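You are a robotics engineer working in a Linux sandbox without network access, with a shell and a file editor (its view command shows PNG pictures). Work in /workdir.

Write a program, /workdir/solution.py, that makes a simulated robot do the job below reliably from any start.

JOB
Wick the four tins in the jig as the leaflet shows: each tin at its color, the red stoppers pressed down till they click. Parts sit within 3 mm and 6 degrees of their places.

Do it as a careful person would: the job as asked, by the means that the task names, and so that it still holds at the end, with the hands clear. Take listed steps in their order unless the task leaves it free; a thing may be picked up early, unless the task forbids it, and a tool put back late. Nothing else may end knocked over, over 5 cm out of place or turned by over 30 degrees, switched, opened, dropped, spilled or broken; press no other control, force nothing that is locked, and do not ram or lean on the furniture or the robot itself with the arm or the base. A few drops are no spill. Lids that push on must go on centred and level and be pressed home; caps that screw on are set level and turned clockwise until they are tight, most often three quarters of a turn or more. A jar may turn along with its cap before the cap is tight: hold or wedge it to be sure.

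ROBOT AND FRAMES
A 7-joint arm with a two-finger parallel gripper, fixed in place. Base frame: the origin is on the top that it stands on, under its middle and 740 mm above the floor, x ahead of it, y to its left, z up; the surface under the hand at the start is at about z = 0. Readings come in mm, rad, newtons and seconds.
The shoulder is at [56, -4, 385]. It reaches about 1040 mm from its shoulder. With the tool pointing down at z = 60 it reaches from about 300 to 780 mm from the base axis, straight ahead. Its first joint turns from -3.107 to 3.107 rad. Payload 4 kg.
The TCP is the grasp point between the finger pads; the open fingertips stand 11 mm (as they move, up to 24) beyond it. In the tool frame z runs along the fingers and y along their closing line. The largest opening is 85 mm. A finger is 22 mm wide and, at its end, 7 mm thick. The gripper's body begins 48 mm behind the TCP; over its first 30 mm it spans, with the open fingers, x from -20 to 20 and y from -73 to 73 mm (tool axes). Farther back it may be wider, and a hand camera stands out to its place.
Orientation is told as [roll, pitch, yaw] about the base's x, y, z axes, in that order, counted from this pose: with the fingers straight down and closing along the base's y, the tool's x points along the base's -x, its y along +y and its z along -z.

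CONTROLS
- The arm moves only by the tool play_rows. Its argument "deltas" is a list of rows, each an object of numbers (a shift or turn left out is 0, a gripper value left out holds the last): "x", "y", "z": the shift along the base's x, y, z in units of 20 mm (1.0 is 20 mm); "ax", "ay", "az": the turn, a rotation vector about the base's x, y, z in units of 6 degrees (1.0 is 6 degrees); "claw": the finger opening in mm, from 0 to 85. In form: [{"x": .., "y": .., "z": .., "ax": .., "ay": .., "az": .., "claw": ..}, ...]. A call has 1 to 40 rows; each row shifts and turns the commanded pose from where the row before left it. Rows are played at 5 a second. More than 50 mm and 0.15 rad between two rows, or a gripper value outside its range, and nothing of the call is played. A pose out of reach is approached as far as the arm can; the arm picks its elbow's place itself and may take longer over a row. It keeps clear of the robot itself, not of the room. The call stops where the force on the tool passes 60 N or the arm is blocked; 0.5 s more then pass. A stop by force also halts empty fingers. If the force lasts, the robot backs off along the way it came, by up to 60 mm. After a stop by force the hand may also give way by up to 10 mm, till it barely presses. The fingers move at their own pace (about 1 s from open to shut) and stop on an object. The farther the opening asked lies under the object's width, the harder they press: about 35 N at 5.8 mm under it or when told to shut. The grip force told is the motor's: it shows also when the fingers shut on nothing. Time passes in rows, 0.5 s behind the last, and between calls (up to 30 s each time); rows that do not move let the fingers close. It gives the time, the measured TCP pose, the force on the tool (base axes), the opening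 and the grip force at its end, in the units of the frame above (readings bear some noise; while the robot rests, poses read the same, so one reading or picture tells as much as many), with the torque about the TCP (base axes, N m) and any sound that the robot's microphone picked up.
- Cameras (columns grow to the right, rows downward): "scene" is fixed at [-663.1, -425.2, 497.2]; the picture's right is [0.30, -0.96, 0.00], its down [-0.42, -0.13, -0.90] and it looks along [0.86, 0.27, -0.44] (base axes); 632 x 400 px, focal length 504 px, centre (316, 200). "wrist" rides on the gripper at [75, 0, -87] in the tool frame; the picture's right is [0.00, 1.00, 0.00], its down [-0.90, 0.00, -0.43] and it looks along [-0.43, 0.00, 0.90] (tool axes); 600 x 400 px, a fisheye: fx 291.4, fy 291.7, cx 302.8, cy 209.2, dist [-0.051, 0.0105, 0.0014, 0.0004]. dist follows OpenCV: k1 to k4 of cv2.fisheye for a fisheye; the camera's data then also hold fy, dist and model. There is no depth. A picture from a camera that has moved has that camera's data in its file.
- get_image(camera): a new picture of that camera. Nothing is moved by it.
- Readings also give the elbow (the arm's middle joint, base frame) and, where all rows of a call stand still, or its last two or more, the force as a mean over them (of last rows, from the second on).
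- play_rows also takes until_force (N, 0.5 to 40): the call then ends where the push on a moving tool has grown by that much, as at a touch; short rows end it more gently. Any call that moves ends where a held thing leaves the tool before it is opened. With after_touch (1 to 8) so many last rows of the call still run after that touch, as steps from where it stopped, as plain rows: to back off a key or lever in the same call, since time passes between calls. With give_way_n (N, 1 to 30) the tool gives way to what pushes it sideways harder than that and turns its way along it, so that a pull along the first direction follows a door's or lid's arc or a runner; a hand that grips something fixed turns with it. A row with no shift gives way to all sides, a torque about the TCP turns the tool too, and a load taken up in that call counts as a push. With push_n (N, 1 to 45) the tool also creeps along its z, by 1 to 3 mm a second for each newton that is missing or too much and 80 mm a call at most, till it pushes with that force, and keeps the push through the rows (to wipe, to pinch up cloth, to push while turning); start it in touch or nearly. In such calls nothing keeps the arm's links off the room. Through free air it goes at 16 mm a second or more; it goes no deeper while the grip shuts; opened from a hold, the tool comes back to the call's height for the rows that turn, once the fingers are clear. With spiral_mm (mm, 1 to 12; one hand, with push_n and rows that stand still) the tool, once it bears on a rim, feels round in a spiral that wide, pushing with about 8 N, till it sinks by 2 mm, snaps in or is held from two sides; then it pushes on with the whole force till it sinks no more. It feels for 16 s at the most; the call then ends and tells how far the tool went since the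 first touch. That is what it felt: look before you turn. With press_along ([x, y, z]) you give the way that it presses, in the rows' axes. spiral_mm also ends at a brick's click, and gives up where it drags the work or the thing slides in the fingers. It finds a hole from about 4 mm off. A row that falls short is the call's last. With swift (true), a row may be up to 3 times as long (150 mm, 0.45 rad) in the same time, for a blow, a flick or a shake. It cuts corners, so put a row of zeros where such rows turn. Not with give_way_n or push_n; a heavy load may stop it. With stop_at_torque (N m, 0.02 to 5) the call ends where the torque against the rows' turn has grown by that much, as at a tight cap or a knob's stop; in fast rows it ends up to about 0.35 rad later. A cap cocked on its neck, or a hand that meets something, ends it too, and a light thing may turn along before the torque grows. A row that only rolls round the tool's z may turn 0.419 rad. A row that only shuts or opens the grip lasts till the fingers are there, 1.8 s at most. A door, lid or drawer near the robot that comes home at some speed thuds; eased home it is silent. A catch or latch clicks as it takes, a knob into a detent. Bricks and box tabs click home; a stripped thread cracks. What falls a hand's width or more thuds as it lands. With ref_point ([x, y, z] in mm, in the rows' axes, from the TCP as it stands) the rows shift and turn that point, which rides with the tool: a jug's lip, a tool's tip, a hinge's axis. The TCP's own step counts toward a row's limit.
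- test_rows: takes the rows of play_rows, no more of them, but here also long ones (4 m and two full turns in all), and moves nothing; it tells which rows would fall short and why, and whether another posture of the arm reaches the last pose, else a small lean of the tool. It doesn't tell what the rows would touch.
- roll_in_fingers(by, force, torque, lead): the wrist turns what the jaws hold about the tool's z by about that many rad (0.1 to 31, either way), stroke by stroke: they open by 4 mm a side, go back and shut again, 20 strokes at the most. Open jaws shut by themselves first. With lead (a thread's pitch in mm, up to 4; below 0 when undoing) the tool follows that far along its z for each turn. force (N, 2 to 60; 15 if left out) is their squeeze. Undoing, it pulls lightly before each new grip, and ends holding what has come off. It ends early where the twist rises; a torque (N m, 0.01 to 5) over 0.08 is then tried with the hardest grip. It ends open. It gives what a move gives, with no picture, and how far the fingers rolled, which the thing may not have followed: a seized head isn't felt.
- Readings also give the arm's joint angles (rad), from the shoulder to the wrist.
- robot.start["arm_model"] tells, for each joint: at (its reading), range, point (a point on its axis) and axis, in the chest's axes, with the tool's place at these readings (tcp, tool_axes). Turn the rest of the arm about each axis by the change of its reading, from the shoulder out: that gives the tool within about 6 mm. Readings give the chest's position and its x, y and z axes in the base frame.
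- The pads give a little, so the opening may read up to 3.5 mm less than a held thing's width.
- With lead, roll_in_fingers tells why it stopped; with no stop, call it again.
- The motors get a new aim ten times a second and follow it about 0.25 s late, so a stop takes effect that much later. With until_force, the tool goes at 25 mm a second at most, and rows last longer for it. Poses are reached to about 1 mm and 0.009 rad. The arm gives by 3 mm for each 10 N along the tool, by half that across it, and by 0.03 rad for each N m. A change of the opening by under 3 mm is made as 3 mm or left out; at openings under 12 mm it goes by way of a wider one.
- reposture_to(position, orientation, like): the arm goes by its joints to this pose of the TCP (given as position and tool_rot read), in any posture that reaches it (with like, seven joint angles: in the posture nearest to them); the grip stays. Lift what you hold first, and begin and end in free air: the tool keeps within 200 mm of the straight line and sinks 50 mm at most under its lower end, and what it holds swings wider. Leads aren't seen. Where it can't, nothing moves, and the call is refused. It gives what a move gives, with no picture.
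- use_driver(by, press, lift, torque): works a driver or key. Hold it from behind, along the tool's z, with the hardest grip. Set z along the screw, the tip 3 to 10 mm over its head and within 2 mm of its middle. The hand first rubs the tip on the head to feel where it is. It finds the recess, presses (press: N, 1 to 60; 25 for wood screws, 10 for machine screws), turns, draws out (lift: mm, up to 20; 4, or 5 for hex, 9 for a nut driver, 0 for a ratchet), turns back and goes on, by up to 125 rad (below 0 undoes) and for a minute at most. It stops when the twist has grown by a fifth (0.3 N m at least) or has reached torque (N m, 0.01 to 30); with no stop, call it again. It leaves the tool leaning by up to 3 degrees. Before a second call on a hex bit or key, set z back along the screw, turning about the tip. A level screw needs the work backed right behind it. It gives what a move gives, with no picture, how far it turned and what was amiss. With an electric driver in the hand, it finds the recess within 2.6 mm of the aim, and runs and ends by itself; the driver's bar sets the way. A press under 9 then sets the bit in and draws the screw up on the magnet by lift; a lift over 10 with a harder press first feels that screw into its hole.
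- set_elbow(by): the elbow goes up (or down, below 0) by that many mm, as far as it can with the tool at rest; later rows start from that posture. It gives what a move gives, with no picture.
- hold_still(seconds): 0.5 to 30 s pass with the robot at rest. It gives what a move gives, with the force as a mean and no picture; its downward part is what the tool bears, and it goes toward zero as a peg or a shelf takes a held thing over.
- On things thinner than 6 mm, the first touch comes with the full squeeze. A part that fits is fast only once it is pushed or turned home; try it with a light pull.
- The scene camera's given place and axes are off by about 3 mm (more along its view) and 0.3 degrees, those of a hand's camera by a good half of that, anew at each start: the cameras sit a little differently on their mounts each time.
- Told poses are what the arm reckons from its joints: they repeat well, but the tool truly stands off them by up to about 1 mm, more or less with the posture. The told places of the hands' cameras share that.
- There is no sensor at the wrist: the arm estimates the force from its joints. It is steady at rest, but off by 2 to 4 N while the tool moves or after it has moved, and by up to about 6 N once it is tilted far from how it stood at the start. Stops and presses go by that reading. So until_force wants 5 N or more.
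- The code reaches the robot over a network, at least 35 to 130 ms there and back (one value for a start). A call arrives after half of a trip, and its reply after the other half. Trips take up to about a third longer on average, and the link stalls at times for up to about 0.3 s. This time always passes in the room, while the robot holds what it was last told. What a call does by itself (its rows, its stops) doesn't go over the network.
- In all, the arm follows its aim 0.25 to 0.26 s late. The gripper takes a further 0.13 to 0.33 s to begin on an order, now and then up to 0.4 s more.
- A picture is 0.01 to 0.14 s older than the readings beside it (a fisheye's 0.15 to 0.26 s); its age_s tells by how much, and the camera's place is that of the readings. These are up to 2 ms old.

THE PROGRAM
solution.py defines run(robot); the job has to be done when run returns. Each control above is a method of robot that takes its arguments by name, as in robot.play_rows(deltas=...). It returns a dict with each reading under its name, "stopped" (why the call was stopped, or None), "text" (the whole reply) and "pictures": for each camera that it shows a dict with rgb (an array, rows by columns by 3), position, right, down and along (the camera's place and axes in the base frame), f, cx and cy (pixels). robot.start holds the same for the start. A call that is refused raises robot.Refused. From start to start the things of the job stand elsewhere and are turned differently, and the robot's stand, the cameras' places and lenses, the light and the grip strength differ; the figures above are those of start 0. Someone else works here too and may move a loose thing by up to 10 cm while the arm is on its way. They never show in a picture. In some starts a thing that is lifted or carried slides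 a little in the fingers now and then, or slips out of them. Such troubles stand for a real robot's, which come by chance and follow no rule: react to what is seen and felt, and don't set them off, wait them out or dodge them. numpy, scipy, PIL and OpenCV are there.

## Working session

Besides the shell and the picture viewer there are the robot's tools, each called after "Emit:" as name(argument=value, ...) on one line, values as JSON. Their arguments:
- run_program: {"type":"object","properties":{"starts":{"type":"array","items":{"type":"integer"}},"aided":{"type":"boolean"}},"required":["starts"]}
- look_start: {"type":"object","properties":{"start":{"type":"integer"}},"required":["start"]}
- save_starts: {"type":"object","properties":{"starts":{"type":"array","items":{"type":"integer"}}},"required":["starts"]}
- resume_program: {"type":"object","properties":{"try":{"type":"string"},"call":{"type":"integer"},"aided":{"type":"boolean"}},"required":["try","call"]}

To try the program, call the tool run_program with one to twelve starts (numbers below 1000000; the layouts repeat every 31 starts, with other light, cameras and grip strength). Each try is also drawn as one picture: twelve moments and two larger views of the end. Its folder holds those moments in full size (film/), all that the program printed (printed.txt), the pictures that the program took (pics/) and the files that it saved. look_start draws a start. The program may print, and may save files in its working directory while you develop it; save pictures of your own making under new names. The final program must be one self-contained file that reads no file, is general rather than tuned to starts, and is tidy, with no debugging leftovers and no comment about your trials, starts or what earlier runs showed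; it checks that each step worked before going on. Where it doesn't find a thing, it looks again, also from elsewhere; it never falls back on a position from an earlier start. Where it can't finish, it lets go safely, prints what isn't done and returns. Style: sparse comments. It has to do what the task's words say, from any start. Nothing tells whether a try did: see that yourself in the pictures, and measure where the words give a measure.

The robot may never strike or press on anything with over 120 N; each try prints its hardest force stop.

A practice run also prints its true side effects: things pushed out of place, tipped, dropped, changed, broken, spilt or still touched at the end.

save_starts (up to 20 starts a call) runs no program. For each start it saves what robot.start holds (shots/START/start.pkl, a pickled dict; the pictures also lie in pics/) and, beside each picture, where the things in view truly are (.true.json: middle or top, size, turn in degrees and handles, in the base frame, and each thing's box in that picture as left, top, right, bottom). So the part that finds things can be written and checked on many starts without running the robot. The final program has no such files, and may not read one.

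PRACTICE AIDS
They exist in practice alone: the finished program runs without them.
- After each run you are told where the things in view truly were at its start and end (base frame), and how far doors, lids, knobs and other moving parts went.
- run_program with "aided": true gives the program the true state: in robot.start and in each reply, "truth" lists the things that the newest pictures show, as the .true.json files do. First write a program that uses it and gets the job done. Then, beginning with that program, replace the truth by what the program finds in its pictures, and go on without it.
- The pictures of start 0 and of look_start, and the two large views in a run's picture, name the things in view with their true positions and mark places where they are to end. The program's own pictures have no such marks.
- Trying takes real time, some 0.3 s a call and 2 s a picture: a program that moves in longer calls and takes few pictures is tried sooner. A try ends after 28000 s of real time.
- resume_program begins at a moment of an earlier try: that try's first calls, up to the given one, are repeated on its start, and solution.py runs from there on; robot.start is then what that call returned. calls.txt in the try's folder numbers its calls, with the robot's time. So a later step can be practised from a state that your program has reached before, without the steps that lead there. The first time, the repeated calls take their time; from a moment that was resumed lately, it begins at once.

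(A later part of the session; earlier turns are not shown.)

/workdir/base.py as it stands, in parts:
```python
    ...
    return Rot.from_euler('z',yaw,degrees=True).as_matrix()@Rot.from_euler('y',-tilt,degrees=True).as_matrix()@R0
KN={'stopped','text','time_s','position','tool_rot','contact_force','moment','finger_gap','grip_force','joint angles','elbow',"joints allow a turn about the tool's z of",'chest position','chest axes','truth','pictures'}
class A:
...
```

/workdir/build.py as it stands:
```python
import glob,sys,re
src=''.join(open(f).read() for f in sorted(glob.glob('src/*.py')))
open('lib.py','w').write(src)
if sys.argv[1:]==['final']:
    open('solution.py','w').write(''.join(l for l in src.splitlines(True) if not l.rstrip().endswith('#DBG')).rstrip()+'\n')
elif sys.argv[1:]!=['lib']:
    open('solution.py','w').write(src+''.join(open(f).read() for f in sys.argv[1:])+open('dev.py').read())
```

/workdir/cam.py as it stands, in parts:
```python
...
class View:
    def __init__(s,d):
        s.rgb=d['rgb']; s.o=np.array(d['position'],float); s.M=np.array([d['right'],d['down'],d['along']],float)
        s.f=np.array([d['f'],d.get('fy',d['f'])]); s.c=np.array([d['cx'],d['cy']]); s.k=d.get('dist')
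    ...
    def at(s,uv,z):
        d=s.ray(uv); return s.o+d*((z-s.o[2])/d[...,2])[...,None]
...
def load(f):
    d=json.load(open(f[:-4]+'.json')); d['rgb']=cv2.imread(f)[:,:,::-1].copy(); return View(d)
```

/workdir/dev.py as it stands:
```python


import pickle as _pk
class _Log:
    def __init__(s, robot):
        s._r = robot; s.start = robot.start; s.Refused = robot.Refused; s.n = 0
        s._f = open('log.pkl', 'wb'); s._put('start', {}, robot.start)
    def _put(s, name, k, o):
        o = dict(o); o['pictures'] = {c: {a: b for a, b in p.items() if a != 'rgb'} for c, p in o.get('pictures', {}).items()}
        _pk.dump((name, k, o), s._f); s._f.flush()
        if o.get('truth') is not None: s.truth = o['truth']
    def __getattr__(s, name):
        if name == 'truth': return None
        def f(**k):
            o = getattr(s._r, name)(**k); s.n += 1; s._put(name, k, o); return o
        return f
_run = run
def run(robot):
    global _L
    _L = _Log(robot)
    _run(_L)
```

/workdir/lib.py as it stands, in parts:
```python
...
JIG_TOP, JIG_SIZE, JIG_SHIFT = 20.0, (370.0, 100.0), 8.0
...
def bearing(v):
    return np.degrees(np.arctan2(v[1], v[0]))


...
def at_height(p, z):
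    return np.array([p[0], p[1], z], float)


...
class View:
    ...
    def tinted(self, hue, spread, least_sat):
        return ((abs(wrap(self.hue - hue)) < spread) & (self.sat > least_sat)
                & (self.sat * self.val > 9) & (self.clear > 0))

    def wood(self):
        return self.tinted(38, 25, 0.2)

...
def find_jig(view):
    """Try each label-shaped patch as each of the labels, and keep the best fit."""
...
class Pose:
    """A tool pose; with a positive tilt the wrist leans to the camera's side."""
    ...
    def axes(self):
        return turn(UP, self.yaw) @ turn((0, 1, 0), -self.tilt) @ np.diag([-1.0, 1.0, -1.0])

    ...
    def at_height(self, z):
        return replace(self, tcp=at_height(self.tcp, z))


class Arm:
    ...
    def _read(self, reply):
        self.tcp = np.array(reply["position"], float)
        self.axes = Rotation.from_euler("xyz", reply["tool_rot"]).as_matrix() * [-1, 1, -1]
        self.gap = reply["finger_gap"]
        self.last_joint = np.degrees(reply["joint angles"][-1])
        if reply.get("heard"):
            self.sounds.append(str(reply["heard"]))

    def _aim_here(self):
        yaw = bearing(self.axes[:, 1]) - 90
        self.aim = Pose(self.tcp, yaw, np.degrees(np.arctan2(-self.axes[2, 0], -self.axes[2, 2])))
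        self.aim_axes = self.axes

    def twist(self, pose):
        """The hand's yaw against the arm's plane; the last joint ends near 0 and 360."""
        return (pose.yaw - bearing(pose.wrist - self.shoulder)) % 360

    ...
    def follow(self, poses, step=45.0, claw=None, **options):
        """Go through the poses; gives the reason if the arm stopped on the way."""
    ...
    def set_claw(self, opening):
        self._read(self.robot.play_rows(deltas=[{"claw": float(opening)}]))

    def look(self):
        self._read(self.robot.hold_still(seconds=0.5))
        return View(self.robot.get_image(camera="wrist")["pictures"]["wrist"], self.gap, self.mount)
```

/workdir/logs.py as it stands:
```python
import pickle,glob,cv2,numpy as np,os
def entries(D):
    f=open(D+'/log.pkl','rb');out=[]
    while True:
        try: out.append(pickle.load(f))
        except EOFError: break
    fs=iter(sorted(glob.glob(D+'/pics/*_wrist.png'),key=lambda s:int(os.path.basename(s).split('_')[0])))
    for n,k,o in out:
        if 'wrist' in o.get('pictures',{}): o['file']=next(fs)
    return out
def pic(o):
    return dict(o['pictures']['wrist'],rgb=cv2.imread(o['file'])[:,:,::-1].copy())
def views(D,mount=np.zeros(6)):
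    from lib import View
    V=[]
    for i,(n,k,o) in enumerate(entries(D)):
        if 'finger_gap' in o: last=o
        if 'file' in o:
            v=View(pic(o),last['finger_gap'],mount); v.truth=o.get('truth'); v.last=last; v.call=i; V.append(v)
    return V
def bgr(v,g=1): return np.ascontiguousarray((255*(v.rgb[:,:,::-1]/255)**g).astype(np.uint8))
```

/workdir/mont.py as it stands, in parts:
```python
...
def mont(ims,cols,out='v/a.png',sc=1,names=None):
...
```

View /workdir/v/a.png

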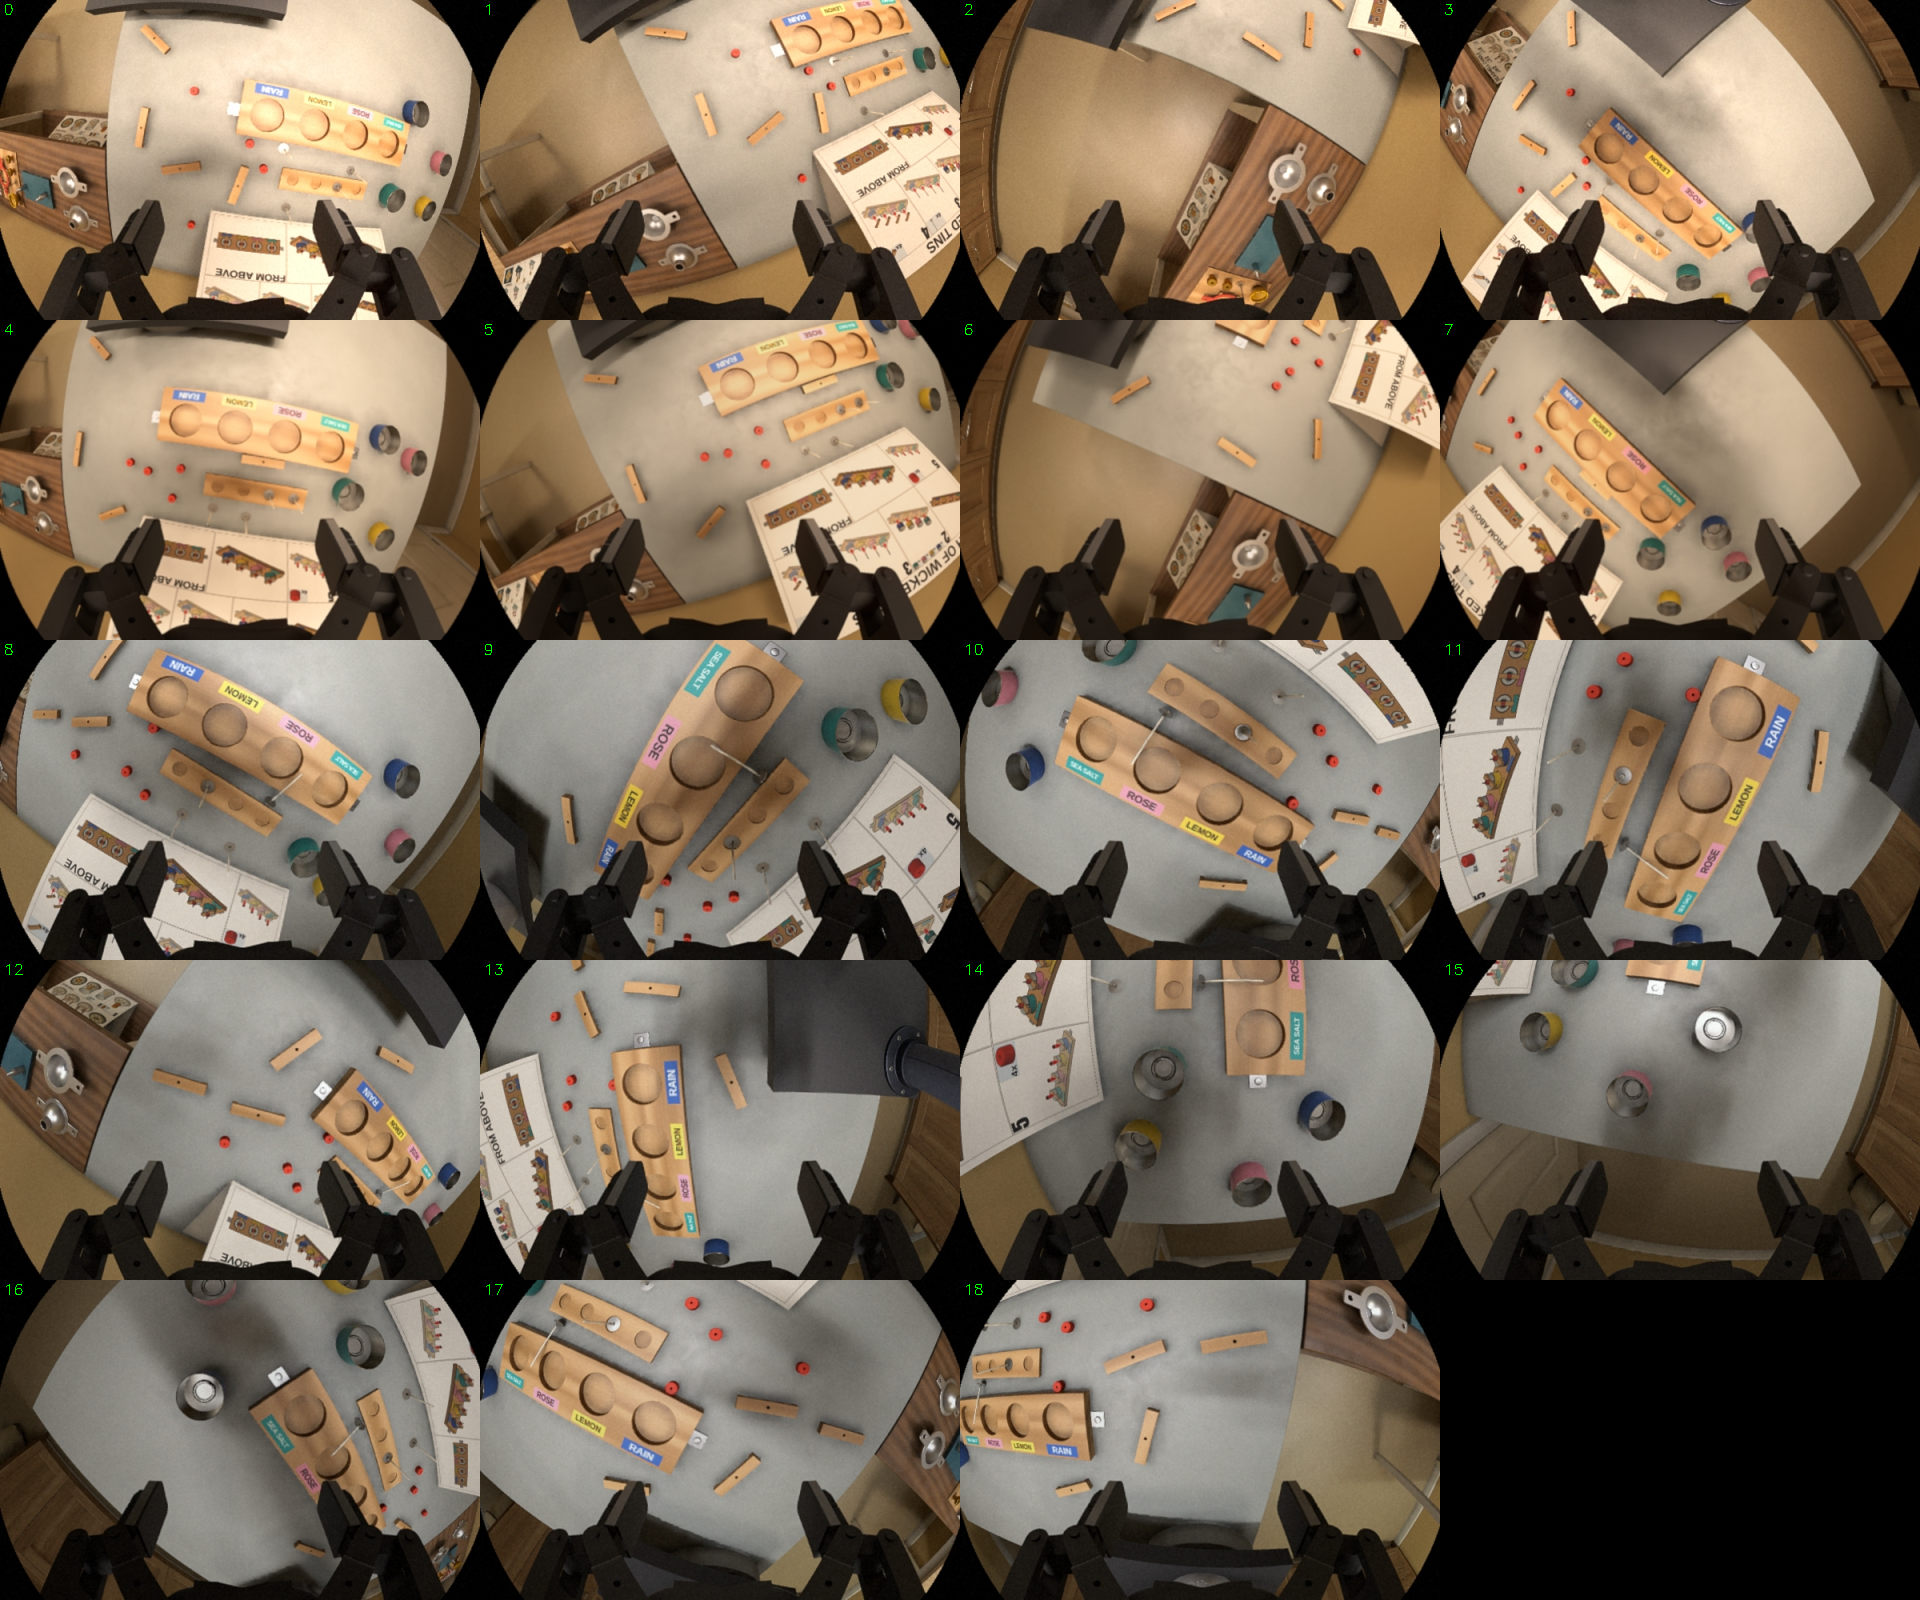

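```bash
cd /workdir
cat > t_post.py <<'E'
def run(robot):
    arm=Arm(robot)
    def rep(t,o): print(t,round(o['time_s']),np.round(o['position']),np.degrees(o['tool_rot']).round(1),np.degrees(o['joint angles']).round().astype(int).tolist(),np.round(o['elbow']),o['stopped'] or '',[l for l in o['text'].split('\n')[9:] if not l.startswith(('chest','joints allow'))] or '')
    for d in ({'x':2.},{'y':-2.},{'x':1.,'y':-1.},{'z':-2.},{'y':2.},{'x':-2.},{'az':-2.}):
        print(d,robot.test_rows(deltas=[d])['text'][:110])
    def like(p):
        out=p.wrist-arm.shoulder;r=np.hypot(*out[:2]);d=np.linalg.norm(out)
        el=np.arccos(np.clip((d*d-420.8**2-314.4**2)/(2*420.8*314.4),-1,1));sh=np.arctan2(r,out[2])-np.arctan2(314.4*np.sin(el),420.8+314.4*np.cos(el))
        z=p.axes[:,2];w=np.arctan2(z[:2]@out[:2]/r,-z[2])
        return [np.radians(bearing(out)),sh,0,el,0,np.pi-sh-el-w,np.radians(arm.twist(p)-180)]
    def to(x,y,z,tw,tilt=0):
        p=Pose(np.array([x,y,z],float),bearing([x-60,y])+tw,tilt)
        try:
            o=robot.reposture_to(position=p.tcp.tolist(),orientation=Rotation.from_matrix(p.axes*[-1,1,-1]).as_euler('xyz').tolist(),like=[float(v) for v in like(p)]); rep('re',o); arm._read(o); arm._aim_here()
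        except robot.Refused as e: print('refused',x,y,tw,e)
    def rows(p):
        s=arm.follow([p]); rep('  rows %s'%s,robot.hold_still(seconds=.5))
    to(322,183,330,335); to(312,207,200,180); to(312,207,200,25)
    to(79,494,150,25); rows(arm.aim.at_height(90)); rows(arm.aim.at_height(150)); to(79,494,150,270); to(0,500,150,270); to(81,387,150,200)
    to(283,75,150,180,10); rows(arm.aim.at_height(60)); rows(arm.aim.at_height(150))
    to(150,-15,170,180,32); rows(arm.aim.at_height(45)); arm.look(); robot.get_image(camera='scene'); rows(arm.aim.at_height(170))
    to(330,100,150,25); rows(replace(arm.aim,yaw=arm.aim.yaw+150)); rows(replace(arm.aim,yaw=arm.aim.yaw+150))
    rep('elbow',robot.set_elbow(by=200))
    to(300,0,450,180,100); arm.look()
    to(320,210,150,180)
    j=find_jig(arm.look()); print(j)
    arm.set_claw(10)
    for p in ([283,300,0],[200,350,0]):
        rows(Pose(at_height(p,150),arm.aim.yaw)); rows(arm.aim.at_height(55)); arm.follow([arm.aim.at_height(15)],step=1.5,until_force=5); print(arm.tcp); rows(arm.aim.at_height(150))
E
sed -i 's/for p in (\[283,300,0\],\[200,350,0\])/for p in ([232,360,0],[130,350,0])/' t_post.py; python3 build.py t_post.py
python3 - <<'E'
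from logs import *; from lib import *
import cam
v=cam.load('shots/11/pics/000_scene.png'); print(v.at(np.array([[1540-1264,262],[1484-1264,258],[1573-1264,170]]),19).round())
v=View(pickle.load(open('shots/11/start.pkl','rb'))['pictures']['wrist'],85,np.zeros(6))
for i in (27,20,19,8): s=pickle.load(open(f'shots/{i}/start.pkl','rb'));print(s['position'],np.degrees(s['joint angles']).round(),s['elbow'])
E
```

```text
[[173. 432.  19.]
 [273. 439.  19.]
 [184.  67.  19.]]
[-48.8, 457.1, 332.1] [ 95.  26. -12.  87.   6.  67.  72.] [48.9, 184.0, 763.0]
[33.3, 458.5, 333.5] [88. 24. -7. 89.  3. 66. 84.] [70.8, 173.2, 768.1]
[72.3, 489.4, 299.4] [85. 30. -6. 87.  3. 63. 89.] [85.1, 209.0, 749.0]
[116.6, 425.1, 265.1] [ 76.  26.  -8. 102.   5.  53.  94.] [108.0, 175.2, 765.2]
```

```bash
cd /workdir; sed -i 's/\[232,360,0\]/[245,350,0]/' t_post.py; python3 build.py t_post.py
```

```text
(no output)
```

Emit:
run_program(starts=[11], aided=true)

```text
start 11: the program ran to its end; ended at 120 s after 58 calls; force stops 0; side effects: none; picture: runs/008_start11/film.png
truly, at the start (base frame, mm): teal tin middle [330.0, 424.0, 21.0], turned -86.0 degrees; waxed wick middle [409.0, 466.0, 37.0], turned -78.0 degrees; wick bar middle [471.0, -70.0, 6.0], turned 137.0 degrees; pink tin middle [171.0, 637.0, 21.0], turned 159.0 degrees; waxed wick middle [407.0, 267.0, 37.0], turned 111.0 degrees; wick bar middle [306.0, 18.0, 6.0], turned -146.0 degrees; yellow tin middle [370.0, 533.0, 21.0], turned -161.0 degrees; waxed wick middle [286.0, 260.0, 37.0], turned 41.0 degrees; wick bar middle [278.0, -127.0, 6.0], turned -157.0 degrees; blue tin middle [79.0, 494.0, 21.0], turned -128.0 degrees; waxed wick middle [316.0, 208.0, 37.0], turned -80.0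 degrees; wick bar middle [150.0, -15.0, 6.0], turned 106.0 degrees; red wick stopper middle [341.0, 91.0, 7.0], turned -59.0 degrees; red wick stopper middle [215.0, 15.0, 7.0], turned -164.0 degrees; red wick stopper middle [401.0, 112.0, 7.0], turned -90.0 degrees; red wick stopper middle [393.0, 48.0, 7.0], turned 174.0 degrees
truly, at the end (base frame, mm): teal tin middle [330.0, 424.0, 21.0], turned -86.0 degrees; waxed wick middle [409.0, 466.0, 37.0], turned -78.0 degrees; wick bar middle [471.0, -70.0, 6.0], turned 137.0 degrees; pink tin middle [171.0, 637.0, 21.0], turned 159.0 degrees; waxed wick middle [407.0, 267.0, 37.0], turned 111.0 degrees; wick bar middle [306.0, 18.0, 6.0], turned -146.0 degrees; yellow tin middle [370.0, 533.0, 21.0], turned -161.0 degrees; waxed wick middle [286.0, 260.0, 37.0], turned 41.0 degrees; wick bar middle [278.0, -127.0, 6.0], turned -157.0 degrees; blue tin middle [79.0, 494.0, 21.0], turned -128.0 degrees; waxed wick middle [316.0, 208.0, 37.0], turned -80.0 degrees; wick bar middle [150.0, -15.0, 6.0], turned 106.0 degrees; red wick stopper middle [341.0, 91.0, 7.0], turned -59.0 degrees; red wick stopper middle [215.0, 15.0, 7.0], turned -164.0 degrees; red wick stopper middle [401.0, 112.0, 7.0], turned -90.0 degrees; red wick stopper middle [393.0, 48.0, 7.0], turned 174.0 degrees
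88. 690.]  
re 47 [ 82. 387. 150.] [ -0.1   0.1 -73.1] [86, 34, -1, 117, 1, 29, 20] [ 81. 234. 734.]  
re 51 [283.  74. 150.] [ 1.000e-01 -9.800e+00 -1.612e+02] [18, 28, 0, 135, 0, 27, 0] [249.  57. 756.]  
  rows None 53 [283.  75.  60.] [-1.000e-01 -1.000e+01 -1.614e+02] [18, 46, 0, 136, 0, 8, 0] [348.  88. 679.]  ['elbow: [348.2, 88.1, 679.0]']
  rows None 55 [283.  75. 150.] [-1.000e-01 -1.000e+01 -1.614e+02] [18, 28, -1, 135, 0, 27, 0] [251.  55. 756.]  ['elbow: [250.9, 55.0, 756.0]']
re 57 [150. -15. 170.] [-1.000e-01 -3.210e+01  1.707e+02] [-9, 31, 0, 142, 0, 39, 1] [274. -41. 745.]  
  rows None 60 [150. -15.  44.] [-1.000e-01 -3.210e+01  1.708e+02] [-9, 59, 0, 140, -1, 13, 1] [414. -64. 603.]  ['elbow: [414.1, -63.8, 603.0]']
  rows None 63 [150. -15. 170.] [-1.000e-01 -3.220e+01  1.708e+02] [-9, 31, 1, 142, 0, 39, 1] [276. -40. 744.]  ['elbow: [275.9, -40.0, 743.9]']
re 71 [330. 100. 149.] [-0.1 -0.2 45.4] [22, 27, 2, 135, -3, 17, -152] [241.  66. 759.]  
  rows None 76 [330. 100. 150.] [   0.3   -0.2 -164.7] [-7, 33, -36, 134, 47, 27, -54] [284. -33. 740.]  ['elbow: [284.0, -33.1, 740.0]']
  rows None 82 [330. 100. 150.] [  0.3   0.  -14.8] [-26, 51, -69, 134, 70, 50, 72] [ 347. -148.  655.]  ['elbow: [346.9, -148.0, 655.2]']
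elbow 85 [330. 100. 150.] [  0.2   0.  -14.7] [11, 28, -11, 135, 16, 18, 129] [253.  33. 757.]  ['out of reach, approached as far as the arm can: row 1']
refused 300 0 180 it found no way there; nothing moved
re 93 [320. 210. 150.] [ 1.00e-01  0.00e+00 -1.41e+02] [38, 30, -1, 127, 1, 23, -1] [229. 127. 748.]  
None
  rows None 99 [246. 349. 151.] [-1.000e-01  1.000e-01 -1.411e+02] [63, 34, 1, 116, -2, 30, -21] [173. 209. 732.]  ['elbow: [173.0, 209.0, 731.9]']
  rows None 102 [246. 350.  56.] [-1.00e-01  2.00e-01 -1.41e+02] [62, 48, 1, 117, -2, 15, -21] [209. 273. 668.]  ['elbow: [208.9, 273.0, 668.2]']
[246.  349.9  44.1]
  rows None 107 [245. 350. 150.] [-1.00e-01  1.00e-01 -1.41e+02] [63, 34, 1, 116, -2, 30, -21] [173. 210. 732.]  ['elbow: [173.0, 209.9, 731.8]']
  rows None 110 [129. 350. 149.] [-1.000e-01  0.000e+00 -1.411e+02] [80, 32, 3, 123, -3, 25, -36] [102. 217. 743.]  ['elbow: [102.1, 217.0, 742.9]']
  rows None 112 [129. 350.  55.] [-1.000e-01  0.000e+00 -1.411e+02] [79, 46, 1, 124, -4, 9, -35] [123. 298. 675.]  ['elbow: [123.0, 297.8, 675.1]']
[129.3 350.5  24.1]
  rows None 120 [129. 350. 150.] [-1.000e-01  0.000e+00 -1.411e+02] [81, 32, 3, 123, -4, 25, -36] [101. 216. 743.]  ['elbow: [101.0, 216.0, 743.0]']
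```

```bash
cd /workdir; head -15 runs/008_start11/printed.txt | cut -c1-150
python3 - <<'E'
from logs import *; from lib import *; from mont import mont
V=[views('runs/007_start17')[1],views('runs/007_start22')[1]]+views('runs/008_start11')[1:]
ims=[bgr(v) for v in V]+[(v.sat*500).clip(0,255).astype(np.uint8) for v in V]+[np.dstack([v.tinted(222,28,.15),v.tinted(172,28,.15),v.wood()]).astype(np.uint8)*255 for v in V]
mont(ims,4,sc=.8)
E
```

```text
{'x': 2.0} every row is in reach
{'y': -2.0} every row is in reach
{'x': 1.0, 'y': -1.0} every row is in reach
{'z': -2.0} every row is in reach
{'y': 2.0} every row is in reach
{'x': -2.0} every row is in reach
{'az': -2.0} every row is in reach
re 4 [322. 183. 330.] [ 0.  -0.1  9.7] [37, 7, 2, 114, 0, 59, 155] [103.  26. 803.]  
re 13 [312. 207. 200.] [ 0.000e+00 -1.000e-01 -1.407e+02] [39, 22, -1, 125, 0, 32, 0] [186.  95. 775.]  
re 21 [312. 207. 200.] [-0.2 -0.1 64.4] [41, 22, 2, 126, -1, 32, -153] [182.  99. 775.]  
re 24 [ 79. 494. 150.] [-1.000e-01 -2.000e-01  1.129e+02] [89, 43, 1, 96, -1, 41, -154] [ 73. 284. 695.]  
  rows None 26 [ 79. 494.  90.] [0.000e+00 1.000e-01 1.128e+02] [89, 49, 1, 97, -2, 34, -153] [ 73. 318. 660.]  ['elbow: [72.9, 318.0, 659.9]']
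  rows None 28 [ 79. 494. 150.] [0.000e+00 1.000e-01 1.128e+02] [89, 43, 2, 96, -2, 42, -153] [ 70. 285. 694.]  ['elbow: [69.9, 284.9, 694.0]']
re 41 [ 79. 494. 150.] [ 0.2  0.  -2.4] [86, 43, -3, 96, 3, 41, 88] [ 85. 284. 694.]  
re 43 [ -0. 500. 150.] [ 0.1 -0.3  7. ] [98, 43, 2, 94, -1, 43, 91] [ 25. 288. 690.]  
```

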